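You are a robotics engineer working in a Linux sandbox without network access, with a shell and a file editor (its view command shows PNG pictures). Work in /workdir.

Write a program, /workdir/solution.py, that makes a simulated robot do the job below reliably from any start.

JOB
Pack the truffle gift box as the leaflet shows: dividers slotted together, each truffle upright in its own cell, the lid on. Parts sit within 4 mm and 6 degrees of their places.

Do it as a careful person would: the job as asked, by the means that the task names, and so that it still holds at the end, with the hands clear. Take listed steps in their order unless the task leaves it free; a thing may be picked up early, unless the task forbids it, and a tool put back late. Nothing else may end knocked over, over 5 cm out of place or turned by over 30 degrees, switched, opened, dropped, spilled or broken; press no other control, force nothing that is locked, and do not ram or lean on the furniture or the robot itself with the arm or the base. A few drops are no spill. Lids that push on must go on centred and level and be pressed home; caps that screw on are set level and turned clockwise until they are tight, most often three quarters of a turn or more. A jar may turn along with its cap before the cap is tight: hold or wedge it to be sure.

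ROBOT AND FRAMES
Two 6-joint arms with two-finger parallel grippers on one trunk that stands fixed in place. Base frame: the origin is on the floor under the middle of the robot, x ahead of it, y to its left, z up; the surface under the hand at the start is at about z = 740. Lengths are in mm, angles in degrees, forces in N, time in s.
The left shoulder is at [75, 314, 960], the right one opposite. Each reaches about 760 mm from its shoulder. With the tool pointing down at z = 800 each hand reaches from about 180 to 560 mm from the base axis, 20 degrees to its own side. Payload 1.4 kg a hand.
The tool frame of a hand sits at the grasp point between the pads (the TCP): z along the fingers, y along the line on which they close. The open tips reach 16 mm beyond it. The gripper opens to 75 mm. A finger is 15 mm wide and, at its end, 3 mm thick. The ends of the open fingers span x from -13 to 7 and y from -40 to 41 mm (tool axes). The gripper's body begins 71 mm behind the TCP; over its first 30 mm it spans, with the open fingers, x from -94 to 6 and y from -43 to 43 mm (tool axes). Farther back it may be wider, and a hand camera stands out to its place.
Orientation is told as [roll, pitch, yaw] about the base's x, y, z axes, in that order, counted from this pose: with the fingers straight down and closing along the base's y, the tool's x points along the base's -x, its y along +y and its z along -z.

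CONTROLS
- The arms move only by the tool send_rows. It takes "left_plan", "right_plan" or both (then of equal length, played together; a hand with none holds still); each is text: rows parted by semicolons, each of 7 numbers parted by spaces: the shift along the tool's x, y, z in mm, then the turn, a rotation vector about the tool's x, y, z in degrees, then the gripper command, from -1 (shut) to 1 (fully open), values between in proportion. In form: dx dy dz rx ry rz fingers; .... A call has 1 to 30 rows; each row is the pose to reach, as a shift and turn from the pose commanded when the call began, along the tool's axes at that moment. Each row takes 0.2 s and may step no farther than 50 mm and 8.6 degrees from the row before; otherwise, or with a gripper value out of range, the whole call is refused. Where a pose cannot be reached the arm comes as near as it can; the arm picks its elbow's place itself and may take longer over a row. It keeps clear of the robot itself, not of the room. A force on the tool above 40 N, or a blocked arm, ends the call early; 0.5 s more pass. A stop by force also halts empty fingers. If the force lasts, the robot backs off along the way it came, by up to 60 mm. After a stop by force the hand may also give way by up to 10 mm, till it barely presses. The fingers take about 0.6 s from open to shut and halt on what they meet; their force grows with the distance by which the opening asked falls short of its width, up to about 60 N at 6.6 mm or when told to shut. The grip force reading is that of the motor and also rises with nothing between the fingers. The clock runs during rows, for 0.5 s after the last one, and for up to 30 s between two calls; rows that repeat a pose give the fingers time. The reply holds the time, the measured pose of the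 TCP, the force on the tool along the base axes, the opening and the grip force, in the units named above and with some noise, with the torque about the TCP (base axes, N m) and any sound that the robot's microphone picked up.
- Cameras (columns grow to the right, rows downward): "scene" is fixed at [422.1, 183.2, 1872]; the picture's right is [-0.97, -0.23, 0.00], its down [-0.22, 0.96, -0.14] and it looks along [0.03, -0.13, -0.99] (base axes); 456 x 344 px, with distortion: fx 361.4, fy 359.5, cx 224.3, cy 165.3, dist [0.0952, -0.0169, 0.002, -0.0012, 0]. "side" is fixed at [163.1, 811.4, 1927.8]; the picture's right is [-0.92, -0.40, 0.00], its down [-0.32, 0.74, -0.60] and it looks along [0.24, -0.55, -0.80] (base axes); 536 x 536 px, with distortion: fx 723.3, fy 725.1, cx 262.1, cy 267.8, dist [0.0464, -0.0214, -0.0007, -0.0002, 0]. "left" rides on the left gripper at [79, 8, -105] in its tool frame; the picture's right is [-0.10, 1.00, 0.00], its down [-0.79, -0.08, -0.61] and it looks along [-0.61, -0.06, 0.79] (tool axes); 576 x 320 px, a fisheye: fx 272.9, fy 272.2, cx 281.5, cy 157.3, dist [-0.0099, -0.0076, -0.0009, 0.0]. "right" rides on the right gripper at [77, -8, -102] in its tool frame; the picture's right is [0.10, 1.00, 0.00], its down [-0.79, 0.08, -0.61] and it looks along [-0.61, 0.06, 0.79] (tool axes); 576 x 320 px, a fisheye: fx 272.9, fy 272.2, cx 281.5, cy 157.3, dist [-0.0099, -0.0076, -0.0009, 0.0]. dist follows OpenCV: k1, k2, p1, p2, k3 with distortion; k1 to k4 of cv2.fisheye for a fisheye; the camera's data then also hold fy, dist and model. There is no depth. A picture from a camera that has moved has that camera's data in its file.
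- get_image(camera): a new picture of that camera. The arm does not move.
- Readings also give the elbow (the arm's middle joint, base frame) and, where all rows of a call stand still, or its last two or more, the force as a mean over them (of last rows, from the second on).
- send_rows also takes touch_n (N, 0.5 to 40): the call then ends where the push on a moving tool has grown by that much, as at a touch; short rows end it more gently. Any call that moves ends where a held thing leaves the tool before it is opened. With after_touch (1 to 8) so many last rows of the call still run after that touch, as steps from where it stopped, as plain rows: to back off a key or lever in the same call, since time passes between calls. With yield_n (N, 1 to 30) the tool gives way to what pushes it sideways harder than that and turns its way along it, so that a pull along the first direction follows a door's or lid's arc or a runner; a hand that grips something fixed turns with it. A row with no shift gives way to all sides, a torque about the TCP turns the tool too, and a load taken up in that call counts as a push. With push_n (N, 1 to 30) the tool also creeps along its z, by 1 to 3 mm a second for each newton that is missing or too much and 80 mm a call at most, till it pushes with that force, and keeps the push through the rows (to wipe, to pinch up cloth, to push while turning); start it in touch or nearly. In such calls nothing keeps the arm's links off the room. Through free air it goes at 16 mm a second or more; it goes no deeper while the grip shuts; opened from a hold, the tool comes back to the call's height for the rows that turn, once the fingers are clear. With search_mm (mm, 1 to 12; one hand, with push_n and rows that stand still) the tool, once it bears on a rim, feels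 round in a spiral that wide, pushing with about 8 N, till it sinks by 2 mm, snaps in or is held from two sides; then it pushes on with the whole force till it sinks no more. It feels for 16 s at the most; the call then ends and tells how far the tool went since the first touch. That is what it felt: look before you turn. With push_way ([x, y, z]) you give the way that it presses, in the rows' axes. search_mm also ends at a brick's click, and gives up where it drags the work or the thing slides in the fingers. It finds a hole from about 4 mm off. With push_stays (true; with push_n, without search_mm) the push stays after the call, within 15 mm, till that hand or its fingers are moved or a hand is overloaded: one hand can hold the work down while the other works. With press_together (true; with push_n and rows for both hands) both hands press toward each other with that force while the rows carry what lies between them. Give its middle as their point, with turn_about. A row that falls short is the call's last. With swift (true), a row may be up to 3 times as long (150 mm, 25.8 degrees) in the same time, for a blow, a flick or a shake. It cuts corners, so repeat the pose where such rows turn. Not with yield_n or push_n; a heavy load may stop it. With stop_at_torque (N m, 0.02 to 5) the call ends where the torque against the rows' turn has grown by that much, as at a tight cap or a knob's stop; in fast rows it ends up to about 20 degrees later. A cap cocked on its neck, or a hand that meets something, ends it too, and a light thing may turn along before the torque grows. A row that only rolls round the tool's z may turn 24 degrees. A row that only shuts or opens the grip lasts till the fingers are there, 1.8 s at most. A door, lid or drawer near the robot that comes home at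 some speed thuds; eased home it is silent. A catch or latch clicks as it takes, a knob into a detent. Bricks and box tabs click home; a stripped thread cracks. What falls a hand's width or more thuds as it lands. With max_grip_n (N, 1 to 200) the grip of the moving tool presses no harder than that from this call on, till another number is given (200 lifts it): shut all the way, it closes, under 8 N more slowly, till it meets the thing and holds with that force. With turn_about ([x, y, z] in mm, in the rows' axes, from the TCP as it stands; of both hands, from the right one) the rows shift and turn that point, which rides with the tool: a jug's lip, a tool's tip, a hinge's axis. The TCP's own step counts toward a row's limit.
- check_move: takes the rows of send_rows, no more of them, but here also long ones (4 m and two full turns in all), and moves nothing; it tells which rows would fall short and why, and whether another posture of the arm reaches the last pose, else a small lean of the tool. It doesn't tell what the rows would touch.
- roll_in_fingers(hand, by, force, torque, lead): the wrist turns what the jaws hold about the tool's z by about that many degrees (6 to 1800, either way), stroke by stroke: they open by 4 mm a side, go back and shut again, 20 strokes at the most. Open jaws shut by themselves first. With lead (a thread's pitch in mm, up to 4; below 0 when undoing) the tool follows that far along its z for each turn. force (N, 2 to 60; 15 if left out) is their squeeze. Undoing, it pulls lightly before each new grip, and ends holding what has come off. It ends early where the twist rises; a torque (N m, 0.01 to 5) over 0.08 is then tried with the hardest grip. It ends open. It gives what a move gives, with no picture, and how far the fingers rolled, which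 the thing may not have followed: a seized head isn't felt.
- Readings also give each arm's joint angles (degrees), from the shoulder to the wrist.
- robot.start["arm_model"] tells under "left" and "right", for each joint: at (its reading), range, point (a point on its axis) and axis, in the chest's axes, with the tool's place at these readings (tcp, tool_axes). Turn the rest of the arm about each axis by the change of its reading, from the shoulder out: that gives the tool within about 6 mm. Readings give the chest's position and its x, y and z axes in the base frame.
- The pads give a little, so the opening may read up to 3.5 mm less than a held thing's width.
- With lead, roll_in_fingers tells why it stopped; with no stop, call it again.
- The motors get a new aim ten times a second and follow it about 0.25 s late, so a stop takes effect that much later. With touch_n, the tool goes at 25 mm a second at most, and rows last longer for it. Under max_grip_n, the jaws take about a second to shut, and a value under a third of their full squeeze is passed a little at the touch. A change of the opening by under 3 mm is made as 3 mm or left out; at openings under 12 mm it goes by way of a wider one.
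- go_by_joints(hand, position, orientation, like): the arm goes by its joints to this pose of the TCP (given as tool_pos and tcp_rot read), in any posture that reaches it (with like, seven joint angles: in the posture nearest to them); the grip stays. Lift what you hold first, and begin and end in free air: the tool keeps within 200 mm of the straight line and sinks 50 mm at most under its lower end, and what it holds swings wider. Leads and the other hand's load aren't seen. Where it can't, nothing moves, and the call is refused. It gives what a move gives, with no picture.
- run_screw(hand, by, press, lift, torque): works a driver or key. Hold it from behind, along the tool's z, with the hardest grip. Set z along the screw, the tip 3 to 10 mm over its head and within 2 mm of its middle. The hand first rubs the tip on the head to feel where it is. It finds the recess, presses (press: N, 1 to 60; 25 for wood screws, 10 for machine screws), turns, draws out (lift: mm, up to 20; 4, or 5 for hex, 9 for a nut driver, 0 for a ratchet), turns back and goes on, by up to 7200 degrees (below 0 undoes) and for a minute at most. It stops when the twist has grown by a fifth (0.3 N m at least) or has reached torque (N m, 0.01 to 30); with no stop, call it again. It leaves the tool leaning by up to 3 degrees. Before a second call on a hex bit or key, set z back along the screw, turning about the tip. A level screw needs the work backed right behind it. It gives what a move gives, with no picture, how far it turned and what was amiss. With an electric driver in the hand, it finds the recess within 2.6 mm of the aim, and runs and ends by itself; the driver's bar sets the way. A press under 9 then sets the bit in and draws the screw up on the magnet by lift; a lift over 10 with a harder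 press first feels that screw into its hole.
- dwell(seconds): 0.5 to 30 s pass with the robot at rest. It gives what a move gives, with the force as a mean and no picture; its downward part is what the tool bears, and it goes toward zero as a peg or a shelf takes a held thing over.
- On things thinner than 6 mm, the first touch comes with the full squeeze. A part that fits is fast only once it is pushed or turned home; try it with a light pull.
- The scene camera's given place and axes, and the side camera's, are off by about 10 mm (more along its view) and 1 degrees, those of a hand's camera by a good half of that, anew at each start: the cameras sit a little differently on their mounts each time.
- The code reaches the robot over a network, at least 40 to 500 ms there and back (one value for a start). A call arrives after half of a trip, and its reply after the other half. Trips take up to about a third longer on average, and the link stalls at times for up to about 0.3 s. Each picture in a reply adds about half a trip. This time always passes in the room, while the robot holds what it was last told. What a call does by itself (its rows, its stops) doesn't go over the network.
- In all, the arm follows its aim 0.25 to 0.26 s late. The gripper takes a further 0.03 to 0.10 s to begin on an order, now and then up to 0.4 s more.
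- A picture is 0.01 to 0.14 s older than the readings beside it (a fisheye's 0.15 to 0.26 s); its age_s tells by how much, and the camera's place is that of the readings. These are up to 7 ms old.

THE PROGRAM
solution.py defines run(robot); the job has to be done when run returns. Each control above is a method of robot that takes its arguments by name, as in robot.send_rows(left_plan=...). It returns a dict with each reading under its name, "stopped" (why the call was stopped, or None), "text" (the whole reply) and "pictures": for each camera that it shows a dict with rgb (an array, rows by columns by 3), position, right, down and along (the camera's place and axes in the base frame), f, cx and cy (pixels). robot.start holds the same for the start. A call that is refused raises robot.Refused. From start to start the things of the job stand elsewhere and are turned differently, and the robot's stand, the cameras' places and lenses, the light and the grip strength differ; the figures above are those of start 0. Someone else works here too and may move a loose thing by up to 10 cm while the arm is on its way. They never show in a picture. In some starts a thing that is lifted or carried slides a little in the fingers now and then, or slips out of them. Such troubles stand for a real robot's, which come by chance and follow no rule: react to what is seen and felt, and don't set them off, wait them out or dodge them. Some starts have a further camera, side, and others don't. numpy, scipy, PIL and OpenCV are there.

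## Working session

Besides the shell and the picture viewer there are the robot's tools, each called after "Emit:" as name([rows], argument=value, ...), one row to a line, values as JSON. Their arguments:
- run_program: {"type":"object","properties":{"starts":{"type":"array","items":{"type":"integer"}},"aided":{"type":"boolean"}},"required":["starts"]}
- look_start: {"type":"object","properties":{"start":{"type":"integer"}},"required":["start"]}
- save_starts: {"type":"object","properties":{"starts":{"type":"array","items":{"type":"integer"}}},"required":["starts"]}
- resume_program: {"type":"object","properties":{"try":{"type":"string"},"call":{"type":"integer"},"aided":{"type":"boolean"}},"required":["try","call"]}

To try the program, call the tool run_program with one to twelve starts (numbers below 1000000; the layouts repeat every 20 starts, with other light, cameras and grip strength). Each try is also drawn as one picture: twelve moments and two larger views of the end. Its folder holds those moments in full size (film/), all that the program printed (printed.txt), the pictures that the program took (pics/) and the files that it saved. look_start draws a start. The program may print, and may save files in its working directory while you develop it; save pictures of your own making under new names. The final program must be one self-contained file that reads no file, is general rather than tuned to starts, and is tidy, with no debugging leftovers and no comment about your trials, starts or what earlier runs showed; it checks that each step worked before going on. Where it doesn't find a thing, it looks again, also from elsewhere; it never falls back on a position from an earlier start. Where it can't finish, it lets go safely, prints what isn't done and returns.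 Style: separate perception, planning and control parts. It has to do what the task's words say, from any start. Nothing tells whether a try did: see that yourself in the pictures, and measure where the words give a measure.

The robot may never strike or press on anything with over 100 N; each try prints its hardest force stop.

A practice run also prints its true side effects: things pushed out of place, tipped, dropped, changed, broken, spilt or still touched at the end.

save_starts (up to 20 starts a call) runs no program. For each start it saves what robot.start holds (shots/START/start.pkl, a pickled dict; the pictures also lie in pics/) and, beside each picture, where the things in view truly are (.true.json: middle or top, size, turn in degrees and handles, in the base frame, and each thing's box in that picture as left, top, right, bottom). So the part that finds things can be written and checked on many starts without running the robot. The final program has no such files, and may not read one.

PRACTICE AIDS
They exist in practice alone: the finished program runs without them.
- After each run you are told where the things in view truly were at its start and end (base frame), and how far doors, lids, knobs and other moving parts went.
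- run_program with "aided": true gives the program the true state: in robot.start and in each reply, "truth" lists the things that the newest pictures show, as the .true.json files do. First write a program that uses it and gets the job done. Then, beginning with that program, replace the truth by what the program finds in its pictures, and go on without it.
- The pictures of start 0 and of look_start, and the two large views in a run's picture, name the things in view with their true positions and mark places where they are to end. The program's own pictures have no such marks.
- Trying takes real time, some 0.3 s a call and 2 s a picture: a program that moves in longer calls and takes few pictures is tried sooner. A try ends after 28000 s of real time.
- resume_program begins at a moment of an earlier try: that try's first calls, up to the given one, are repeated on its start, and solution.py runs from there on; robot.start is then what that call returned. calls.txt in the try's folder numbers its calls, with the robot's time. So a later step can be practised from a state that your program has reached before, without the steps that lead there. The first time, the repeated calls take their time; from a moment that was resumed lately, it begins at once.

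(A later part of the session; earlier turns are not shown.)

```bash
cd /workdir && cat src/55_plan.py src/60_arm.py
```

```text
# ======================================================================
# Planning
# ======================================================================

WORK_PLACE = (400.0, 10.0)
TOLERANCE = 2.6                               # a truffle that is seen farther off is centred anew
JOLTED = 3.8                                  # the same under the lid, which has to come off for it
CLEAR = BOX_SIZE[2] + 36                      # a carried card's foot above the table
HOVER = RIB_TOP + 2.5                         # the same, just before it meets a slot
IN_CELL = 2 * TRUFFLE_RADIUS + 1.5            # an opening that frees a truffle and still fits a cell
AROUND = 46.0                                 # an opening that goes round a free-standing truffle
ASTRIDE = CARD_HEIGHT + 12                    # an opening that goes round a lying card
PITCHES = (20, 0, 38, -22)                    # the last two have the camera or the gripper's body just over the box
RELEASE = (1.2, 0.0, 5.5)                     # where a truffle is let go: high, so that the open fingers don't wedge
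LID_LEAD = (-0.6, 0.8, 0.0)                   # the lid is aimed inward, since friction takes a sinking hand outward
IN_PLANE = np.array([1, 0, 1, 0, 1, 0])       # how a card can move between the pads
WINDOW = (RIB_TOP + BOX_SIZE[2]) / 2          # between the dividers' tops and the box's rim

# Places from which to look at the box: ahead, aside, height, yaw.
INTO_CELLS = [(-20, 45, 100, -30), (-20, -45, 100, 30)]
ROUND_BOX = [(-110, -60, 150, 35), (-170, 40, 130, -15), (40, 0, 130, 0)] + INTO_CELLS
# The same for a dropped card.
ROUND_CARD = [(0, 40, 98, -35), (-40, 0, 98, 0), (0, -40, 98, 35)]
# The same for a tray. Each survey shifts them otherwise, so that the fingers hide other parts of it.
ROUND_TRAY = np.array([(-90, 50, 130, -45), (-125, 0, 130, 0), (-90, -50, 130, 45)])
SURVEY_SHIFTS = [(0, 0, 0, 0), (40, 25, 0, 0), (40, -25, 0, 0), (0, 35, 25, -10), (0, -35, 25, 10), (65, 0, 15, 0)]

# The leaflet: the parts in their order, as (kind, place in the box's frame).
PATTERN = {"carob": [(1.5, 1), (-1.5, 1), (1.5, -1), (-1.5, -1)],
           "coconut": [(1.5, 0), (-1.5, 0), (0.5, 1), (-0.5, -1)],
           "raspberry": [(0.5, 0), (-0.5, 0), (-0.5, 1), (0.5, -1)]}
DIVIDERS = ([("long divider", flat_pose(0, v * CELL, BOX_WALL, 0)) for v in (0.5, -0.5)]
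            + [("short divider", flat_pose(u * CELL, 0, BOX_WALL, 90)) for u in (0, 1, -1)])
TRUFFLES = [(kind, flat_pose(u * CELL, v * CELL, BOX_WALL, 90 if v else 0)) for kind in PATTERN for u, v in PATTERN[kind]]


def parking_pose(side):
    return tool_pose((280, 310 * side, TABLE_Z + 130))


def at_work_place(box, within, turned):
    return np.hypot(*(box.pose[:2, 3] - WORK_PLACE)) < within and abs(wrap(heading(box.pose) - 90, 180)) < turned


def bearing(arm, T):
    x, y = T[:2, 3] - arm.chain.root[:2]
    return np.degrees(np.arctan2(y, x))


def facing(T, direction):
    """The pose of a thing that is alike end for end, with its x axis as near to the direction as can be."""
    return T @ turn(z=180) if abs(wrap(heading(T) - direction)) > 90 else T


def facing_on(site, place, direction):
    return inverse(site.pose) @ facing(site.pose @ place, direction)


def tips_at(point, yaw=0.0, pitch=0.0, roll=0.0):
    """The tool pose that has its fingertips at the point."""
    return tool_pose(point, yaw, pitch, roll) @ shift(z=-FINGERTIP)


def least_lean(arm, make, most=45):
    """Of the poses make(angle), that with the least angle which the arm reaches."""
    return next((make(angle) for angle in range(0, most, 2) if arm.reaches(make(angle))), make(most))


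def viewpoint(arm, T, ahead, aside, height, yaw=0.0, pitch=10.0):
    """A tool pose near this place, told as the arm faces it."""
    frame = flat_pose(*T[:2, 3], TABLE_Z, bearing(arm, T))
    return least_lean(arm, lambda more: frame @ tool_pose((ahead, aside, height), yaw, pitch + more))


def watching_pose(arm, box):
    """Beside the box, clear of the other hand."""
    x, y = box.pose[:2, 3]
    return tool_pose((x - 10, y + 185 * arm.side, TABLE_Z + 125), -25 * arm.side, 16)


def lidding_pose(box):
    """Over the box, turned as the hand that brings the lid."""
    return facing(box.pose, 90) @ turn(z=-90) @ tool_pose((-30, 0, 105), pitch=15)


def wall_grip(arm, end, depth):
    """The tool pose that pinches the box's wall at this end, in that end's frame."""
    wall = (BOX_SIZE[0] - BOX_WALL / 2, 0, BOX_SIZE[2] - depth)
    return inverse(end) @ least_lean(arm, lambda pitch: end @ tips_at(wall, -90 * arm.side, 18 + pitch))


def card_grip(card, along=0.0, depth=9.0, pitch=0.0, roll=0.0):
    """The tool pose whose fingers straddle a standing card's top."""
    return card @ shift(along, 0, CARD_HEIGHT - depth / 2) @ tips_at((0, 0, 0), 0, pitch, roll) @ shift(z=depth / 2)


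def card_pinch(shape, roll=0.0):
    """How a card is held, in its own frame: a long one with an end in view, a short one so that the fingers fit a cell."""
    along, pitch = (-24, 0) if shape is LONG_DIVIDER else (-4, 12)
    return card_grip(np.eye(4), along, pitch=pitch, roll=roll)


def card_rest(shape, place):
    """Where a card can be stood askew in the box, to make it level in the fingers."""
    if shape is LONG_DIVIDER:
        return place @ turn(z=24)
    way = 1 if place[:2, 3] @ place[:2, 1] < 1 else -1
    return flat_pose(0, 0, BOX_WALL + CARD_HEIGHT, heading(place) + 45 * way)


def centred(held, point):
    """A thing's pose in the tool frame once the fingers have shut on this point of it."""
    return shift(y=-apply(held, point)[1]) @ held


def at_height(T, z):
    return shift(z=z - T[2, 3]) @ T


def truffle_grip(cell):
    """How a truffle is held for this cell, in its own frame: the hand leans clear of the walls."""
    u, v = cell[:2, 3]
    corner = abs(u) > CELL and abs(v) > CELL / 2
    return tips_at(Truffle.CENTRE, pitch=20, roll=9 * np.sign(cell[:2, 3] @ cell[:2, 1]) * corner) @ shift(z=2.5)


def clearance(points, parts):
    """How far the points stay above the table and off these parts, (shape, pose) each."""
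    gaps = [points[..., 2].min(-1) - TABLE_Z]
    for shape, T in parts:
        local = apply(inverse(T), points)
        gaps += [np.maximum(low - local, local - high).max(-1).min(-1) for low, high in shape.blocks]
    return np.min(gaps, 0)


def obstacles(sites, goal):
    """The sites and all on them but the truffle at the goal, which two of them may list."""
    return [(shape, T) for shape, T in parts_of(sites)
            if not isinstance(shape, Truffle) or np.linalg.norm((T - goal)[:3, 3]) > TRUFFLE_RADIUS]


def facing_arm(arm, T):
    return flat_pose(*T[:3, 3], bearing(arm, T))


def is_ready(arm, tray, truffle, box):
    """Whether a truffle stands upright on the tray, with room for the fingers."""
    T = facing_arm(arm, tray.pose @ truffle.place)
    room = clearance(apply(T @ stray_grip(0, 20), hand_points(AROUND)), obstacles([tray, box], T))
    note("room", float(room))
    return truffle.shape is TRUFFLE and truffle.place[2, 3] > 1 and room > 1


def stray_grip(yaw, pitch, roll=0.0):
    return tips_at(Truffle.CENTRE, yaw, pitch, roll) @ shift(z=4)


def righting_grips(arm, T, axis, parts):
    """How to take a truffle that lies at T with its top along the axis, and how to hold it when it is set down.

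    The hand stands it up by changing its own pitch; what tilt is left, the cup's flat foot takes out.
    """
    def tilt_left(grip, pitch):
        return np.degrees(np.arccos(np.clip(rotate(stray_grip(0, pitch) @ inverse(grip), axis)[2], -1, 1)))

    options, points = [], hand_points(AROUND - 4)
    for yaw, pitch, roll in product(range(0, 360, 15), PITCHES, (0, -12, 12)):
        grip, away = stray_grip(yaw, pitch, roll), abs(wrap(heading(T) + yaw - bearing(arm, T)))
        if away < 110 and arm.reaches(T @ grip) and arm.reaches(shift(z=60) @ T @ grip):
            left, last = min((max(tilt_left(grip, last), 15) + abs(last - 20) / 20, last) for last in PITCHES)
            room = min(clearance(apply(T @ grip, points), parts), 6)
            cost = left + away / 20 + abs(pitch - 20) / 20 + abs(roll) / 6 - 3 * room - 30 * min(room, 0)
            options.append((cost, yaw, pitch, roll, last))
    if not options:
        raise Trouble("can't reach a stray truffle")
    _, *angles, last = min(options)
    note("righting", min(options))
    return stray_grip(*angles), stray_grip(0, last)


def meeting_place(giver, box, lean=20.0, short=0.0):
    """Where a card is passed to the other hand: beyond the box, across the giver's arm, and leaning away from it."""
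    spot = shift(y=-125 * giver.side) @ box.pose
    frame = flat_pose(*spot[:2, 3], TABLE_Z + 85, bearing(giver, spot)) @ shift(-short)
    return frame @ turn(z=90 * giver.side) @ turn(x=lean * giver.side)


def edge_pinch(arm, site, card, box, parts):
    """How a lying card is taken by its edges, in its own frame, so that the other hand's grip stays free."""
    T, options = site.pose @ card.place, []
    for along, yaw in product((46, 52) if card.shape is SHORT_DIVIDER else (30, 40, 50, 60, 70), (0, 180)):
        grip = shift(along, 0, CARD_HEIGHT / 2) @ turn(x=-90 * arm.side) @ tips_at((0, 0, -3.5), yaw)
        if all(arm.reaches(place @ grip) for place in (T, shift(z=60) @ T, meeting_place(arm, box))):
            room = clearance(apply(shift(z=4) @ T @ grip, hand_points(ASTRIDE)), parts)
            options.append((min(room, 5) - along / 30, grip))
    if not options:
        raise Trouble("can't reach the lost " + card.kind)
    note("edges", [round(o[0], 1) for o in options])
    return max(options, key=lambda option: option[0])[1]


def free_spot(arm, tray, grip, parts):
    """A place on the tray where the hand can set a truffle down with this grip."""
    spots = [facing_arm(arm, tray.pose @ pose(point)) for point in tray_grid(-30)[::8, ::8].reshape(-1, 3)]
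    points = np.vstack([apply(grip, hand_points(AROUND)), Truffle.CENTRE + 25 * ALL_ROUND[:200:5]])
    spots = [T for T in spots if arm.reaches(T @ grip) and arm.reaches(shift(z=70) @ T @ grip)]
    if not spots:
        raise Trouble("can't reach the " + tray.name)
    others = [(shape, T) for shape, T in parts if shape is not TRAY]
    roomiest = max(spots, key=lambda T: min(clearance(apply(T, points), others), 14) - apart(T, tray.pose) / 100)
    return inverse(tray.pose) @ roomiest


def centring_pinch(arm, box, truffle, cell):
    """The tool pose, in the box's frame, and the opening at which the closing fingers push a truffle to its cell's middle.

    They close along the larger part of its offset, and stay as high on its top as that offset needs.
    """
    off = truffle.place[:2, 3] - cell[:2, 3]
    frame = facing_on(box, flat_pose(*cell[:3, 3], 90 if abs(off[0]) > abs(off[1]) else 0), -45 * arm.side)
    along, across = off @ frame[:2, :2]
    outward = cell[:2, 3] @ frame[:2, 1]
    roll = 5 * np.sign(outward) * (abs(outward) > 0.75 * CELL)
    half = np.clip(IN_CELL / 2 - 1 - abs(across), 9, 11.3)
    middle, height = Truffle.CENTRE + (along / 2, 0, 0), np.sqrt(TRUFFLE_RADIUS ** 2 - half ** 2)
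    tool = least_lean(arm, lambda pitch: box.pose @ frame @ tips_at(middle, 0, pitch, roll) @ shift(z=-height))
    return inverse(box.pose) @ tool, 2 * half - 1.5


def lid_seat(box):
    return facing_on(box, shift(z=BOX_SIZE[2] - LID_SKIRT), 90)


def knob_grip(arm, places):
    """How the lid is held so that the arm reaches these places with it, in its own frame."""
    lid, knob = max(places, key=lambda T: apart(T, pose(arm.chain.root))), (0, 0, (KNOB_FOOT + KNOB_TOP) / 2)
    return inverse(lid) @ least_lean(arm, lambda pitch: lid @ tips_at(knob, -90, pitch) @ shift(z=9))


# ======================================================================
# Control
# ======================================================================

class Trouble(Exception):
    """A step that could not be done."""


class Arm:
    """One arm. Callers give true poses; the readings differ from them by errors that the eye finds."""

    OPEN = 74.8

    def __init__(self, robot, hand):
        self.robot, self.hand = robot, hand
        self.side = 1 if hand == "left" else -1
        self.chain = Kinematics(self.side)
        self.set_errors(np.zeros(3), np.zeros(3))
        self._take(robot.start)
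        self.aim = self.read_pose
        self.asked_opening = self.OPEN
        self.eye = Eye(robot, self)
        self.load = self.site = None

    def _take(self, reply):
        turned = Rotation.from_euler("xyz", reply[self.hand + "_tcp_rot"], degrees=True).as_matrix()
        self.read_pose = pose(reply[self.hand + "_tool_pos"], turned @ FINGERS_DOWN)
        self.opening = reply[self.hand + "_gripper_width"]
        self.force = np.array(reply[self.hand + "_ft_force"])
        self.reply = reply

    def _call(self, control, **arguments):
        try:
            self._take(control(**arguments))
        except self.robot.Refused as refusal:
            raise Trouble("the %s arm refused: %s" % (self.hand, refusal))

    def set_errors(self, wrist, drift):
        self.offsets = np.concatenate([np.zeros(3), wrist])
        self.drift, self.lean = np.array(drift, float), np.eye(3)
        self.corrections = {}

    def attend(self, site):
        """The errors differ with the posture, so each site keeps its own corrections."""
        self.corrections[self.site] = self.drift, self.lean
        self.site = site
        self.drift, self.lean = self.corrections.get(site, (self.drift, self.lean))

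    def correct(self, change):
        self.drift = self.drift + change[:3]
        self.lean = rot(change[3:]) @ self.lean

    def true_pose(self, read):
        T = self.chain.forward(self.chain.solve(read)[0] + self.offsets)
        return pose(T[:3, 3] + self.drift, self.lean @ T[:3, :3])

    def joints_for(self, T):
        q, spare = self.chain.solve(pose(T[:3, 3] - self.drift, self.lean.T @ T[:3, :3]))
        return q - self.offsets, spare

    def reaches(self, T, spare=12.0):
        """Whether the pose leaves the elbow bent, both as it is read and as it truly is."""
        q, left = self.joints_for(T)
        return min(left, self.chain.solve(T)[1]) >= spare and bool(np.all((q > self.chain.LOW) & (q < self.chain.HIGH)))

    @property
    def pose(self):
        return self.true_pose(self.read_pose)

    @property
    def goal(self):
        """Where the tool would be if nothing touched it."""
        return self.true_pose(self.aim)

    def swing_to(self, goal):
        """A long move through free air, by the joints."""
        read = self.chain.forward(self.joints_for(goal)[0])
        angles = Rotation.from_matrix(read[:3, :3] @ FINGERS_DOWN).as_euler("xyz", degrees=True)
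        self._call(self.robot.go_by_joints, hand=self.hand, position=read[:3, 3].tolist(), orientation=angles.tolist())
        self.aim = read if np.linalg.norm(difference(read, self.read_pose)) < 10 else self.read_pose

    def _path(self, goals, step):
        """Poses as read, row by row: the tool goes straight while the wrist turns evenly.

        A nearly straight elbow has to bend fast for a small step, which makes the arm sway; there the rows are shorter.
        """
        here, path, shares = self.goal, [], np.linspace(0, 1, 13)
        for goal in goals:
            start, end = self.joints_for(here)[0], self.joints_for(goal)[0]
            change = difference(goal, here)

            def joints_at(share):
                R = self.true_pose(self.chain.forward(start + share * (end - start)))[:3, :3]
                return self.joints_for(pose(here[:3, 3] + share * change[:3], R))[0]

            turning = max(np.linalg.norm(change[3:]), abs(end[5] + end[0] - start[5] - start[0]))
            plain = max(np.linalg.norm(change[:3]) / step, turning / min(6.0, step / 2.5), 0.5)
            bending = np.abs(np.diff([joints_at(share)[2] for share in shares])) / 10
            rows = np.cumsum([0, *np.maximum(plain * shares[1], bending)])
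            ends = np.linspace(0, rows[-1], int(np.ceil(rows[-1])) + 1)[1:]
            path += [self.chain.forward(joints_at(share)) for share in np.interp(ends, rows, shares)]
            here = goal
        return path

    def move(self, *goals, step=35.0, opening=None, rest=2, touching=False, **options):
        """Goes through the goals; touching tells that the hand may end short of them.

        A move that ends in free air also corrects the estimate of where the motors aim.
        """
        path = self._path(goals, step) or [self.aim]
        path += [path[-1]] * rest
        if opening is not None:
            self.asked_opening = opening
        while path:
            part, path = path[:28], path[28:]
            fingers = np.clip(2 * self.asked_opening / self.OPEN - 1, -1, 1)
            rows = [" ".join("%.3f" % v for v in (*untwist(inverse(self.aim) @ T), fingers)) for T in part]
            self._call(self.robot.send_rows, **{self.hand + "_plan": "; ".join(rows)}, **options)
            self.aim = part[-1]
            miss = difference(self.read_pose, self.aim)
            note("move", self.hand, self.pose[:3, 3], miss, self.force, self.opening, self.reply["stopped"])
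            if self.reply["stopped"]:
                self.aim = self.read_pose
                if "left the tool" in self.reply["stopped"]:
                    self.load = None
                raise Trouble("the %s arm was stopped: %s" % (self.hand, self.reply["stopped"]))
        if goals and not touching:
            if miss[2] > 3 and self.force[2] > 9:
                raise Trouble("the %s hand came down on something" % self.hand)
            short = np.linalg.norm(miss[:3])
            self.aim = displaced(self.aim, miss * (0.5 if short < 6 else 1.0))
            if short > 25:
                raise Trouble("the %s arm doesn't get there" % self.hand)

    def settle(self, goal, within=0.7, tries=4):
        """Goes to the goal and works off what the joints' friction leaves."""
        for _ in range(tries):
            self.move(goal, step=15.0, rest=1)
            miss = difference(self.pose, goal)
            if np.linalg.norm(miss[:3]) < within and np.linalg.norm(miss[3:]) < 0.6 * within:
                break

    def rise(self, by, **options):
        self.move(shift(z=by) @ self.goal, **options)

    def steered_to(self, goal):
        """Where to aim so that the tool gets to the goal, if it trails its aim as it does now."""
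        return goal @ inverse(self.pose) @ self.goal

    def sink(self, most):
        """Goes on down in short steps till something bears the tool."""
        free = np.clip(self.force[2], 0.5, 2.5)
        for _ in range(int(most / 3)):
            self.rise(-3, touching=True)
            if self.force[2] > free + 3:
                break

    def fingers(self, opening, rest=3, **options):
        self.move(opening=opening, rest=rest, **options)

    def grip(self, site, thing, force):
        """Shuts the fingers on a thing of the site."""
        self.fingers(0, rest=7, max_grip_n=force)
        site.things = [other for other in site.things if other is not thing]
        self.load, thing.source = thing, site

    def let_go(self, opening):
        self.fingers(opening)
        self.load = None

    def park(self):
        """Goes up and back to the arm's own side, unless it is there."""
        here, goal = self.goal, parking_pose(self.side)
        if np.linalg.norm(difference(self.pose, goal)) > 20:
            self.move(at_height(here, max(here[2, 3], TABLE_Z + 110)), goal)

    def see(self, site, *spreads, **options):
        """Finds the site. A look that fails or corrects the hand by much is repeated: the arm may have swayed."""
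        for _ in range(2):
            before = self.pose
            view = self.eye.look(site, spreads or (NEAR, FAR), **options)
            change = difference(self.pose, before)
            if view and abs(change[2]) < 4.5 and np.linalg.norm(change[3:]) < 1.3:
                break
        if not view:
            raise Trouble("lost sight of the " + site.name)
        return view

    def carrying_to(self, place):
        """The tool pose that has the load at this place."""
        return place @ inverse(self.load.held)
```

```bash
cd /workdir && sed -n 1,330p src/70_skills.py
```

```text
def wake(arm):
    """Parks the arm and finds how its camera sits."""
    with suppress(Trouble):
        arm.swing_to(parking_pose(arm.side))
    for yaw in (0, -25, 25):
        arm.move(parking_pose(arm.side) @ turn(z=yaw * arm.side))
        shots = []
        for opening in (20, 45, Arm.OPEN):
            arm.fingers(opening)
            shots.append((arm.eye.picture(), arm.opening))
        if arm.eye.fit_mount(shots):
            break


def find(arm, site):
    """Looks for the box or the lid where it is thought to be and where it last was, from one side after the other."""
    arm.attend(site)
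    guesses = [site.pose] + [T for T in [site.last_seen] if T is not None and apart(T, site.pose) > 40]
    for ahead, aside, height, yaw in ((-80, 0, 110, 0), (-110, 50, 160, -20), (-110, -50, 160, 20)):
        for site.pose in (T for T in guesses if T[1, 3] * arm.side > -170):
            arm.move(viewpoint(arm, site.pose, ahead, aside, height, yaw, 20), opening=Arm.OPEN)
            if arm.eye.look(site, (UNKNOWN, FAR), least=0.55):
                return
    raise Trouble("can't find the " + site.name)


def hover_over(arm, site, plan_grip, heights, opening):
    """Comes down over a site, looking at each height, and plans anew if it has been shifted. Returns the grip."""
    for _ in range(4):
        grip = plan_grip()
        for height in heights:
            arm.move(shift(z=height) @ site.pose @ grip, opening=opening)
            arm.see(site)
            if apart(arm.pose, site.pose @ grip) > 15:
                break
        else:
            return grip
    raise Trouble("the looks at the %s don't agree" % site.name)


def fetch_box(arm, box):
    """Draws the box to the work place by an end wall."""
    end = inverse(box.pose) @ facing(box.pose, 90 * arm.side)
    depth, opening = (9, 14) if box.things else (12, 30)
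    grip = hover_over(arm, box, lambda: end @ wall_grip(arm, box.pose @ end, depth), (45, 18), opening)
    arm.move(box.pose @ grip, step=15, touching=True)
    arm.fingers(2.5, rest=4)
    box.pose = flat_pose(*WORK_PLACE, TABLE_Z, 90 * arm.side) @ inverse(end)
    arm.move(shift(z=1) @ box.pose @ grip, step=15, touching=True)
    arm.fingers(min(opening, 20))
    arm.move(shift(z=50) @ arm.pose)


def calibrate(arm, box):
    """Learns the arm's errors by looking at the box from three sides."""
    sightings = []
    arm.attend(box)
    for ahead, aside, height, yaw in ((-60, 0, 110, 0), (-20, 55, 90, -35), (-20, -55, 90, 35)):
        arm.move(viewpoint(arm, box.pose, ahead, aside, height, yaw), opening=Arm.OPEN)
        arm.see(box, *((NEAR, UNKNOWN) if sightings else (UNKNOWN, FAR)))
        sightings.append((arm.read_pose, inverse(arm.pose) @ box.pose))
        if not arm.eye.learn(box, sightings):
            arm.set_errors(np.zeros(3), np.zeros(3))
            raise Trouble("the looks at the box don't agree")


def look_round(arm, site, stances, spot=np.eye(4)):
    """Views of a spot in the site's frame, posed in that frame."""
    views = []
    arm.attend(site)
    for ahead, aside, height, yaw in stances:
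        arm.move(viewpoint(arm, site.pose @ spot, ahead, aside, height + spot[2, 3], yaw), opening=Arm.OPEN)
        view = arm.eye.look(site, [(*spread, 1.5, 0.4) for spread in ((4, 1) if views else (18, 2.5), (35, 6))])
        views += [view] if view else []
    if not views:
        raise Trouble("can't find the " + site.name)
    return views


def next_stances(tray):
    tray.surveys += 1
    return ROUND_TRAY + SURVEY_SHIFTS[(tray.surveys - 1) % len(SURVEY_SHIFTS)]


def survey(arm, tray, box, lid):
    """Finds the dividers and the truffles on the tray and next to it."""
    tray.things = []
    views = look_round(arm, tray, next_stances(tray))
    survey_tray(tray, views, box, lid)
    arm.eye.grey = views[0].grey
    note("survey", tell(tray))


def seek_card(arm, tray, box, kind):
    """Finds a card that was lost on its way from the tray to the box; returns it and the site that it is near."""
    for site, stances in ((tray, next_stances(tray)), (box, ROUND_BOX)):
        middle = spot_card(site, without_cards(look_round(arm, site, stances), site, (tray, box)))
        if middle is not None:
            views = without_cards(look_round(arm, site, ROUND_CARD, middle), site, (tray, box))
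            card = find_dropped(views, kind, middle, parts_of((tray, box), site.pose))
            if card:
                note("sought", (site.pose @ card.place @ shift(z=11))[:3, 3], heading(site.pose @ card.place), float(lean_of(card.place)), truth(kind, site.pose @ card.place))
                return site, card
    raise Trouble("can't find the lost " + kind)


def aim_at(arm, site, thing, grip, heights, opening):
    """Comes down over a thing, looking at each height; grip is the tool's pose in the thing's frame."""
    arm.attend(site)
    for height in heights:
        for _ in range(3):
            arm.move(shift(z=height) @ site.pose @ thing.place @ grip, opening=opening)
            if site.fit(thing, [arm.see(site, NEAR)], (4, 3, 1)) < 0.45:
                raise Trouble("lost sight of the " + thing.kind)
            if apart(arm.pose, site.pose @ thing.place @ grip) < 3 + height / 8:
                break


def pull_tray(arm, tray, wanted):
    """Draws the tray near by a divider, till the hand can take all of them upright."""
    def reach_with(card, way, spare):
        return arm.reaches(shift(-way, 0, 60) @ tray.pose @ card.place @ card_pinch(card.shape), spare)

    cards = sorted((thing for thing in tray.things if isinstance(thing.shape, Divider)), key=tray.distance)
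    for card in cards:
        card.place = facing_on(tray, card.place, -45 * arm.side)
    if reach_with(wanted, 0, 8):
        return
    way = next((way for way in range(0, 200, 10) if reach_with(cards[-1], way, 22)), None)
    if way is None:
        raise Trouble("can't reach the " + wanted.kind)
    start = tray.pose @ cards[0].place
    hook = inverse(start) @ least_lean(arm, lambda roll: card_grip(start, depth=11, roll=roll * arm.side))
    aim_at(arm, tray, cards[0], hook, (70, 25), 18)
    start = tray.pose @ cards[0].place
    tray.home = tray.pose if tray.home is None else tray.home
    arm.move(start @ hook, step=15)
    # The wrist bends under the pull and would lift the card, so the path sinks.
    end = card_grip(shift(-way - 35, -8 * arm.side) @ start, depth=20)
    arm.move(shift(-30, 0, -8) @ start @ hook, end, step=10, touching=True)
    slack = shift(6) @ card_grip(flat_pose(*arm.pose[:2, 3], start[2, 3], heading(start)), depth=18)
    arm.move(slack, step=10, touching=True)
    tray.pose = shift(*(arm.pose[:2, 3] - start[:2, 3]) + (3, 0)) @ tray.pose
    arm.rise(45)
    arm.see(tray, (8, 3, 2, 0.5))
    note("pulled", tray.pose[:3, 3], heading(tray.pose), truth("long"))


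def return_tray(arm, tray):
    """Pushes the tray back to where it stood, with a fingertip on each side of its near edge's middle."""
    arm.attend(tray)
    for _ in range(4):
        arm.move(viewpoint(arm, tray.pose, -125, 0, 130), opening=Arm.OPEN)
        arm.see(tray, (10, 4, 1.5, 0.4))
        note("pushed", tray.pose[:3, 3], heading(tray.pose), tray.home[:3, 3], heading(tray.home))
        if apart(tray.pose, tray.home) < 30:
            return
        edge = (-TRAY_SIZE[0], 0, 2)
        start, end = facing(tray.pose, 0) @ tips_at(edge), facing(tray.home, 0) @ tips_at(edge, pitch=10)
        arm.move(shift(-14, 0, 70) @ start, shift(-14, 0, 20) @ start)
        arm.move(shift(-14) @ start, shift(15) @ start, shift(25) @ end, step=10, touching=True)
        tray.pose = shift(*(arm.pose[:2, 3] - start[:2, 3])) @ tray.pose
        arm.move(shift(-20) @ arm.pose, shift(-20, 0, 70) @ arm.pose)
    raise Trouble("the %s doesn't slide back" % tray.name)


def see_box(arm, box, **options):
    """The two arms' errors differ, so this allows more than the box is fetched to."""
    view = arm.see(box, **options)
    if not at_work_place(box, 70, 22):
        raise Trouble("the box has moved")
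    return view


def offset(arm, box, place, **options):
    """Looks how far the load is from a place in the box, along that place's axes."""
    miss = untwist(inverse(place) @ arm.eye.hand_in(see_box(arm, box, **options)) @ arm.load.held)
    note("offset", miss, truth("box"), truth(arm.load.kind, box.pose @ place))
    return miss


def check_grip(arm):
    """A thick load has gone if the fingers have shut."""
    if arm.opening < 16:
        kind, arm.load = arm.load.kind, None
        raise Trouble("the %s isn't in the fingers" % kind)


def check_load(arm, view):
    """Finds whether the load is still in the fingers, and how it lies there now."""
    load = arm.load
    if load.shape in UPRIGHT.values():
        held = arm.eye.card_in_hand(view, load.shape, load.held)
        if held is None:
            arm.load = None
            raise Trouble("the %s isn't in the fingers" % load.kind)
    else:
        check_grip(arm)
        held = arm.eye.in_hand(view, TRUFFLE, load.held, (2, 0.3, 2, 0.01, 0.01, 0.01)) if load.shape is TRUFFLE else None
    load.held = load.held if held is None else held


def put_back(arm):
    """Sets the load down where it was taken from."""
    site = arm.load.source
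    arm.attend(site)
    down = arm.carrying_to(site.pose @ arm.load.place)
    arm.move(at_height(arm.pose, TABLE_Z + 110), at_height(down, TABLE_Z + 110), touching=True)
    arm.move(down, step=10, touching=True)
    arm.let_go(arm.opening + 8)
    arm.rise(60, step=15)


def pinch_card(arm, site, card):
    """Grips a standing card. To one that leans the hand leans half as much, and the closing fingers do the rest."""
    card.place = facing_on(site, card.place, -45 * arm.side)
    lean = lean_of(card.place)
    grip = card_pinch(card.shape, -lean / 2)
    aim_at(arm, site, card, grip, (45, 14), 14 + abs(lean) / 5)
    arm.settle(site.pose @ card.place @ grip, within=1.2)
    error = untwist(inverse(site.pose @ card.place) @ arm.pose @ inverse(grip))
    card.held = inverse(twist(error * IN_PLANE) @ card_pinch(card.shape))
    arm.grip(site, card, 30)


def take_card(arm, site, card):
    pinch_card(arm, site, card)
    arm.rise(12, step=4, rest=0, touching=True)
    arm.rise(60)


def take_lying_card(arm, site, card, tray, box):
    """Lifts a card by its edges, so lightly that it doesn't buckle."""
    if card.place[2, 1] * arm.side < 0:
        card.place = card.place @ turn(z=180)
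    grip = edge_pinch(arm, site, card, box, parts_of((tray, box)))
    hover_over(arm, site, lambda: card.place @ grip, (50, 18), ASTRIDE)
    arm.move(site.pose @ card.place @ grip, step=5, touching=True)
    arm.rise(max(arm.pose[2, 3] - arm.goal[2, 3], 0), touching=True)
    card.shape, card.held = Dropped(card.shape), inverse(grip)
    arm.grip(site, card, 4)
    arm.rise(12, step=4, rest=0, touching=True)
    arm.rise(58, step=15)
    check_grip(arm)


def hand_over(giver, taker, box):
    """Turns a card that is held by its edges upright, and passes it to the other hand, which takes it by its faces."""
    giver.attend(box)
    giver.move(*(giver.carrying_to(meeting_place(giver, box, *stage)) for stage in ((90, 160), (20, 0))), step=20)
    check_grip(giver)
    air = Site("air", AIR)
    air.pose = shift(z=TABLE_Z)
    middle = inverse(air.pose) @ giver.pose @ giver.load.held @ shift(z=CARD_HEIGHT / 2)
    taker.attend(box)
    card = find_dropped(look_round(taker, air, ROUND_CARD, middle), giver.load.kind, middle, [])
    note("meet", (air.pose @ middle)[:3, 3], card and ((air.pose @ card.place @ shift(z=11))[:3, 3], heading(card.place), float(lean_of(card.place))), truth(giver.load.kind, middle))
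    if not card or abs(lean_of(card.place)) > STEEPEST:
        raise Trouble("lost sight of the " + giver.load.kind)
    pinch_card(taker, air, card)
    card.source, card.place = giver.load.source, giver.load.place
    giver.let_go(ASTRIDE)
    giver.move(giver.goal @ shift(z=-50), step=15)
    taker.rise(25)
    giver.park()


def carry_over(arm, box, place):
    """Brings the load to a place over the box, also if the box has been shifted; returns the view from there."""
    arm.attend(box)
    for _ in range(3):
        arm.move(arm.carrying_to(box.pose @ place))
        view = see_box(arm, box)
        if apart(arm.pose, arm.carrying_to(box.pose @ place)) < 8:
            return view
    raise Trouble("the looks at the box don't agree")


def level_card(arm, box, rest, press):
    """Stands the card on something flat, so that it turns level in a light grip."""
    card = arm.load
    check_load(arm, carry_over(arm, box, at_height(rest, CLEAR)))
    arm.move(arm.carrying_to(box.pose @ at_height(rest, WINDOW + 12)), arm.carrying_to(box.pose @ shift(z=-press) @ rest),
             step=10, touching=True, max_grip_n=5)
    believed = arm.eye.hand_in(see_box(arm, box, keep=False)) @ card.held
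    slip = untwist(inverse(believed) @ flat_pose(*believed[:2, 3], rest[2, 3], heading(believed)))
    note("level", slip, truth(card.kind, box.pose @ rest))
    if slip[2] < -8:
        raise Trouble("the %s doesn't get down into the box" % card.kind)
    card.held = card.held @ twist(slip * IN_PLANE)
    arm.fingers(0, rest=2, max_grip_n=60)
    arm.move(arm.carrying_to(box.pose @ at_height(rest, WINDOW + 2)), step=10)
    see_box(arm, box)


def skew(card, miss):
    """How far the card's worse end is off its line."""
    return abs(miss[1]) + card.shape.half * abs(np.radians(miss[5]))


def line_up_card(arm, box, hover):
    """Turns the card straight between the walls, which centre it lengthwise, and brings it over its slots.

    Each correction ends on the way down, so that the joints' friction acts as it will in the slots.
    Returns False if the card has come to rest on something.
    """
    card, goal = arm.load, arm.carrying_to(box.pose @ hover)
    arm.move(shift(z=2) @ goal, step=7, rest=0, touching=True)
    for _ in range(5):
        arm.move(shift(z=6) @ goal, goal, step=7, touching=True)
        miss = offset(arm, box, hover)
        if miss[2] > 2 and arm.force[2] > 6:
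            return False
        card.held = card.held @ shift(np.clip(miss[0], -1, 1) - miss[0])
        if skew(card, miss) < 1.0 and miss[2] < 2:
            break
        goal = arm.steered_to(arm.carrying_to(box.pose @ hover))
    return True


def regrip_card(arm, box, place, height):
    """Takes a new hold of a card that stands in its slots, this far above its place. It may drop meanwhile."""
    grip = card_pinch(arm.load.shape)
    arm.move(shift(z=1) @ arm.pose, touching=True)
    arm.fingers(12)
    arm.settle(box.pose @ shift(z=height / 3) @ place @ grip, within=1.5, tries=2)
    arm.fingers(0, rest=7, max_grip_n=30)
    arm.load.held = inverse(grip)
```

```bash
cd /workdir && cat src/80_job.py; cat dev/e22.py; cat dev/t39.py
```

```text
class Packer:
    """The job, step by step. A step that runs into trouble is begun again after a fresh look round."""

    TRIES = 5

    def __init__(self, robot):
        self.robot = robot
        self.left, self.right = self.arms = [Arm(robot, hand) for hand in ("left", "right")]
        self.box, self.lid = Site("box", BOX), Site("lid", LID)
        self.trays = {arm: Site(arm.hand + " tray", TRAY) for arm in self.arms}
        self.box_at_hand = self.troubled = False
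        self.taken = None   # for the card under way: its arm, itself, and what else stood on its tray
        self.reopenings = 0
        self.steps = self.plan()

    def plan(self):
        """The steps, as (name, function, its arguments)."""
        return ([("wake the %s arm" % arm.hand, wake, arm) for arm in (self.right, self.left)]
                + [("find the box, the lid and the trays", self.take_overview)]
                + [("calibrate the %s arm" % arm.hand, self.calibrate, arm) for arm in self.arms]
                + [("place a " + kind, self.place_card, kind, place) for kind, place in DIVIDERS]
                + [("place a %s truffle" % kind, self.place_truffle, kind, place) for kind, place in TRUFFLES]
                + [("push the %s tray back" % arm.hand, self.tidy, arm) for arm in self.arms]
                + self.plan_closing())

    def plan_closing(self):
        return [("check the truffles", self.inspect), ("match the arms", self.match), ("put the lid on", self.close_box),
                ("check the truffles under the lid", self.inspect_closed)]

    def work(self):
        """Goes through the steps, and returns the names of those that aren't done."""
        undone = []
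        while self.steps:
            checkpoint(self)
            name, step, *arguments = self.steps[0]
            if not any(self.attempt(name, step, arguments) for _ in range(self.TRIES)):
                if self.carrier or step not in (self.tidy, self.inspect, self.match):
                    break
                undone.append(name)
            self.steps.pop(0)
        return undone + [name for name, *_ in self.steps]

    def attempt(self, name, step, arguments):
        try:
            if self.troubled:
                self.recover()
            step(*arguments)
            self.troubled = False
        except Trouble as trouble:
            print("Trouble (%s): %s" % (name, trouble))
            note("TROUBLE", name, trouble)
            self.troubled = True
        return not self.troubled

    @property
    def carrier(self):
        """The arm that holds something, if any."""
        return next((arm for arm in self.arms if arm.load), None)

    def use(self, arm):
        """Gives the work space to this arm."""
        for other in self.arms:
            if other is not arm:
                other.park()
        return arm

    def recover(self):
        """Clears the hands, and forgets what may have changed."""
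        for arm in self.arms:
            if not arm.load and arm.asked_opening < 14:
                arm.fingers(arm.opening + 4 if arm.opening > 16 else 16)
            arm.park()
            if arm.load:
                check_load(arm, arm.eye.view())
            self.trays[arm].things = []
        self.box_at_hand = False
        self.take_overview()

    def take_overview(self):
        """Finds the sites with the fixed cameras."""
        for arm in self.arms:
            arm.park()
        sites = {"box": self.box, "lid": self.lid, "left": self.trays[self.left], "right": self.trays[self.right]}
        for camera in ("scene", "side", "scene"):
            if sites and camera in self.robot.start["pictures"]:
                for name, found in overview(View(self.robot.get_image(camera=camera)["pictures"][camera])).items():
                    if found is not None and name in sites:
                        sites.pop(name).take_hint(found)
        for site in sites.values():
            if site.pose is None:
                raise Trouble("can't find the " + site.name)

    def bring_box(self):
        """Makes sure that the box stands at the work place."""
        for _ in range(4):
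            if self.box_at_hand:
                return
            arm = self.use(self.right if self.left.load else self.left)
            find(arm, self.box)
            self.box_at_hand = at_work_place(self.box, 32, 14)
            if not self.box_at_hand:
                fetch_box(arm, self.box)
        raise Trouble("the box doesn't come along")

    def calibrate(self, arm):
        self.bring_box()
        calibrate(self.use(arm), self.box)

    def choose(self, kind):
        """The nearest loose part of this kind, and the arm that has it on its tray."""
        def choices():
            return [(arm, thing) for arm, tray in self.trays.items() for thing in tray.things if thing.kind == kind]

        for arm in sorted(self.arms, key=lambda arm: len(self.trays[arm].things)):
            if not choices():
                survey(self.use(arm), self.trays[arm], self.box, self.lid)
        if not choices():
            raise Trouble("can't find a " + kind)
        return min(choices(), key=lambda choice: self.trays[choice[0]].distance(choice[1]))

    def packed(self, kind, place):
        upright = [thing for thing in self.box.things if thing.kind == kind and thing.shape not in TOPPLED]
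        return next((thing for thing in upright if np.linalg.norm((thing.place - place)[:3, 3]) < 12), None)

    def rescue(self, arm, site, truffle):
        tray = self.trays[arm]
        rescue(self.use(arm), site, truffle, tray, [self.box, self.lid, *self.trays.values()])
        survey(arm, tray, self.box, self.lid)

    def gather_strays(self):
        """Takes stock of the box, and brings truffles that have gone astray in or near it to a tray."""
        arm = self.use(self.left)
        for _ in range(4):
            survey_box(self.box, look_into(arm, self.box, ROUND_BOX), self.trays.values())
            packed = [self.packed(kind, place) for kind, place in TRUFFLES]
            strays = [truffle for truffle in self.box.truffles if truffle not in packed]
            note("strays", tell(self.box), len(strays))
            if not strays:
                return
            if not self.trays[arm].things:
                survey(arm, self.trays[arm], self.box, self.lid)
            self.rescue(arm, self.box, max(strays, key=lambda truffle: truffle.place[2, 3]))

    def ready_truffle(self, kind):
        """Like choose. A truffle that lies, or stands where the hand has no room, is looked at again and then set right."""
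        for looks in range(5):
            arm, truffle = self.choose(kind)
            if is_ready(arm, self.trays[arm], truffle, self.box):
                return arm, truffle
            if looks:
                self.rescue(arm, self.trays[arm], truffle)
            else:
                survey(self.use(arm), self.trays[arm], self.box, self.lid)
        raise Trouble("can't stand a %s up" % kind)

    def pick_card(self, kind):
        """Takes up the card that was taken last, if it has gone astray, and otherwise the next one from its tray."""
        if self.taken and self.taken[1].source:
            arm, _, left_on_tray = self.taken
            self.trays[arm].things = left_on_tray
            site, card = seek_card(self.use(arm), self.trays[arm], self.box, kind)
            if abs(lean_of(card.place)) > STEEPEST:
                take_lying_card(arm, site, card, self.trays[arm], self.box)
            else:
                take_card(arm, site, card)
        else:
            arm, card = self.choose(kind)
            self.taken = arm, card, [thing for thing in self.trays[arm].things if thing is not card]
            pull_tray(self.use(arm), self.trays[arm], card)
            take_card(arm, self.trays[arm], card)

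    def place_card(self, kind, place):
        """Brings a divider from its tray to its place in the box, unless it is there."""
        self.bring_box()
        if self.troubled and not self.carrier and not self.packed(kind, place):
            find_seated(self.box, look_into(self.use(self.left), self.box), kind, place)
        if not self.packed(kind, place):
            if not self.carrier:
                self.pick_card(kind)
            if isinstance(self.carrier.load.shape, Dropped):
                hand_over(*sorted(self.arms, key=lambda arm: arm.load is None), self.box)
            set_card(self.use(self.carrier), self.box, facing_on(self.box, place, -45 * self.carrier.side))
        self.taken = None

    def place_truffle(self, kind, place):
        """The same for a truffle."""
        if self.carrier and self.carrier.load.kind != kind:
            put_back(self.carrier)
        self.bring_box()
        if self.troubled and not self.carrier and not self.packed(kind, place):
            self.gather_strays()
        if not self.packed(kind, place):
            arm, truffle = (self.carrier, self.carrier.load) if self.carrier else self.ready_truffle(kind)
            place = facing_on(self.box, place, -45 * arm.side)
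            if not self.use(arm).load:
                take_truffle(arm, self.trays[arm], truffle, place)
            set_truffle(arm, self.box, place)

    def tidy(self, arm):
        tray = self.trays[arm]
        if tray.home is not None:
            return_tray(self.use(arm), tray)

    def inspect(self):
        """Looks at all truffles once more, and sets right those that are missing or off their places."""
        for _ in range(4):
            for kind, place in TRUFFLES:
                self.place_truffle(kind, place)
            views = look_into(self.use(self.left), self.box)
            for _, place in TRUFFLES:
                check_cell(self.box, views, place)
            parts = [(self.packed(kind, place), place) for kind, place in TRUFFLES]
            note("inspect", *["%+.1f,%+.1f" % tuple(t.place[:2, 3] - p[:2, 3]) if t else None for t, p in parts])
            if not all(truffle for truffle, _ in parts):
                raise Trouble("a truffle is missing from its cell")
            askew = [(truffle, place) for truffle, place in parts if apart(truffle.place, place) > TOLERANCE]
            if not askew:
                return
            for truffle, cell in askew:
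                centre_truffle(self.left, self.box, truffle, cell)
        raise Trouble("a truffle stays off its place")

    def match(self):
        self.bring_box()
        self.right.attend(self.lid)   # so that the lid's site keeps the corrections as they are now
        watch_box(self.left, self.box)
        match_arms(self.right, self.left, self.box)

    @property
    def lid_is_over_box(self):
        return apart(self.lid.pose, self.box.last_seen) < BOX_SIZE[1]

    def close_box(self):
        arm, watcher = self.right, self.left
        if not arm.load:
            if self.lid_is_over_box:
                self.box.pose, self.lid.pose = self.box.last_seen, at_height(self.lid.pose, TABLE_Z + WINDOW)
                watch_box(watcher, self.box)
                if is_closed(watcher, self.box):
                    return
            find(self.use(arm), self.lid)
            take_lid(arm, self.lid)
        self.bring_box()
        watch_box(watcher, self.box)
        see_box(watcher, self.box)
        set_lid(arm, watcher, self.box)

    def inspect_closed(self):
        """The box may have had a jolt while the lid went on: then it is opened, and the last steps are done anew."""
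        if jolted_truffles(self.use(self.left), self.box):
            if self.reopenings == 2:
                raise Trouble("a truffle stays off its place")
            print("Truffles have shifted under the lid.")
            self.reopenings += 1
            self.lid.pose = self.box.pose @ lid_seat(self.box)
            self.steps += [("take the lid off again", self.open_box)] + self.plan_closing()

    def open_box(self):
        """Takes the lid back to where it lay, unless it slips off elsewhere."""
        arm = self.use(self.right)
        if not arm.load and self.lid_is_over_box:
            on_box = Site("lid", LID)   # a site of its own, since the arm's errors differ there
            on_box.pose, on_box.home = at_height(self.lid.pose, lid_seat(self.box)[2, 3] + TABLE_Z), self.lid.home
            arm.attend(self.box)
            find(arm, on_box)
            take_lid(arm, on_box)
        if arm.load:
            self.lid.pose, arm.load.source = self.lid.home, self.lid
            put_back(arm)

    def withdraw(self):
        for arm in sorted(self.arms, key=lambda arm: arm.load is not None):
            with suppress(Trouble):
                if arm.load:
                    put_back(arm)
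            with suppress(Trouble):
                arm.let_go(max(arm.opening + 3, 16) if arm.asked_opening < 14 else arm.asked_opening)
                arm.park()


def run(robot):
    packer = Packer(robot)
    undone = packer.work()
    packer.withdraw()
    for name in undone:
        print("Not done:", name)


def main(robot):
    """practice: lets one card go in mid carry, then goes on with the dividers"""
    job = Packer(robot); watch({a.hand: a.eye for a in job.arms})
    rnd = np.random.default_rng(int(abs(robot.start['left_tool_pos'][0] * 1000 + robot.start['right_tool_pos'][1] * 77 + robot.start['pictures']['scene']['f'] * 1000)))
    case = dict(kind=rnd.choice(['long divider', 'short divider']), share=rnd.uniform(0.25, 0.62), skip=0)
    case['skip'] = 1 if case['kind'][0] == 'l' else 2
    print('case', case)
    plain, surv = carry_over, look_round

    def dropping(arm, box, place):
        if arm.load.kind == case['kind']:
            case['skip'] -= 1
            if case['skip'] == -1:
                arm.attend(box)
                path = arm._path([arm.carrying_to(box.pose @ place)], 35.0); k = max(2, int(round(case['share'] * len(path))))
                rows = [" ".join("%.3f" % v for v in (*untwist(inverse(arm.aim) @ T), -1 if i < k - 1 else -0.7)) for i, T in enumerate(path[:k + 1] + [path[k]] * 3)]
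                arm._call(arm.robot.send_rows, **{arm.hand + "_plan": "; ".join(rows)}); arm.aim = arm.read_pose; arm.load = None
                arm.robot.get_image(camera='scene'); print('dropped at row', k, len(path), arm.pose[:3, 3], truth('divider'))
                raise Trouble('practice drop')
        return plain(arm, box, place)

    def saving(arm, site, stances, spot=np.eye(4)):
        views = surv(arm, site, stances, spot)
        if job.troubled:
            pickle.dump(dict(views=[{k: v for k, v in vars(w).items() if k not in ('tinted', 'golden', '_responses')} for w in views], site=site.name, pose=site.pose, spot=spot, box=job.box.pose, truth=STATE['truth']), open('views_%03d.pkl' % STATE['n'], 'wb'))
        return views
    globals().update(carry_over=dropping, look_round=saving)
    job.TRIES = 3
    job.steps = job.steps[:10]
    print('undone', job.work()); job.withdraw()
import sys,glob,pickle,time,os
src=''.join(open(f).read() for f in sorted(glob.glob('/workdir/src/*.py')))
exec(src); np.set_printoptions(precision=1,suppress=True)
def note(tag,*a,fit=None):
    if tag in('notches','edges'): print('   ',tag,*a,end='')
class A(Arm):
    def __init__(s,side): s.side=side; s.chain=Kinematics(side); s.set_errors(np.zeros(3),np.zeros(3))
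box=Site('b',BOX); box.pose=flat_pose(408,15,TABLE_Z,90)
for side in (1,-1):
    g,t=A(side),A(-side)
    for yaw in (0,180):
        grip = shift(46, 0, 11) @ turn(x=-90 * side) @ tips_at((0, 0, -3.5), yaw)
        for st in ((90,160),(20,0)): print(side,yaw,st,(meeting_place(g,box,*st)@grip)[:3,3],*g.joints_for(meeting_place(g,box,*st)@grip), g.reaches(meeting_place(g,box,*st)@grip))
    M=meeting_place(g,box); print(' taker',heading(M),lean_of(M),*t.joints_for(shift(z=45)@M@card_pinch(LONG_DIVIDER,-lean_of(M)/2)))
for s in '4001 4002 4004 4006 4012 4013'.split():
    short=s in('4006','4012','4013'); kind='short divider' if short else 'long divider'
    for f in sorted(glob.glob(f'/workdir/runs/056_start{s}/views_*.pkl')):
        d=pickle.load(open(f,'rb'))
        if np.allclose(d['spot'],np.eye(4)): continue
        views=[]
        for v in d['views']:
            w=View.__new__(View); w.__dict__.update(v); w._responses={}; views.append(w)
        tray=Site('t',TRAY); tray.pose=d['pose']; box.pose=d['box']; arm=A(-1 if short else 1)
        card=find_dropped(views,kind,d['spot'],parts_of((tray,box),tray.pose))
        if card.place[2, 1] * arm.side < 0: card.place = card.place @ turn(z=180)
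        try: grip=edge_pinch(arm,tray,card,box,parts_of((tray,box)))
        except Trouble as e: print(s,e); continue
        W=tray.pose@card.place; print('\n',s,'top',W[:3,2],'tcp',(W@grip)[:3,3],arm.joints_for(W@grip)[0])
        break
```

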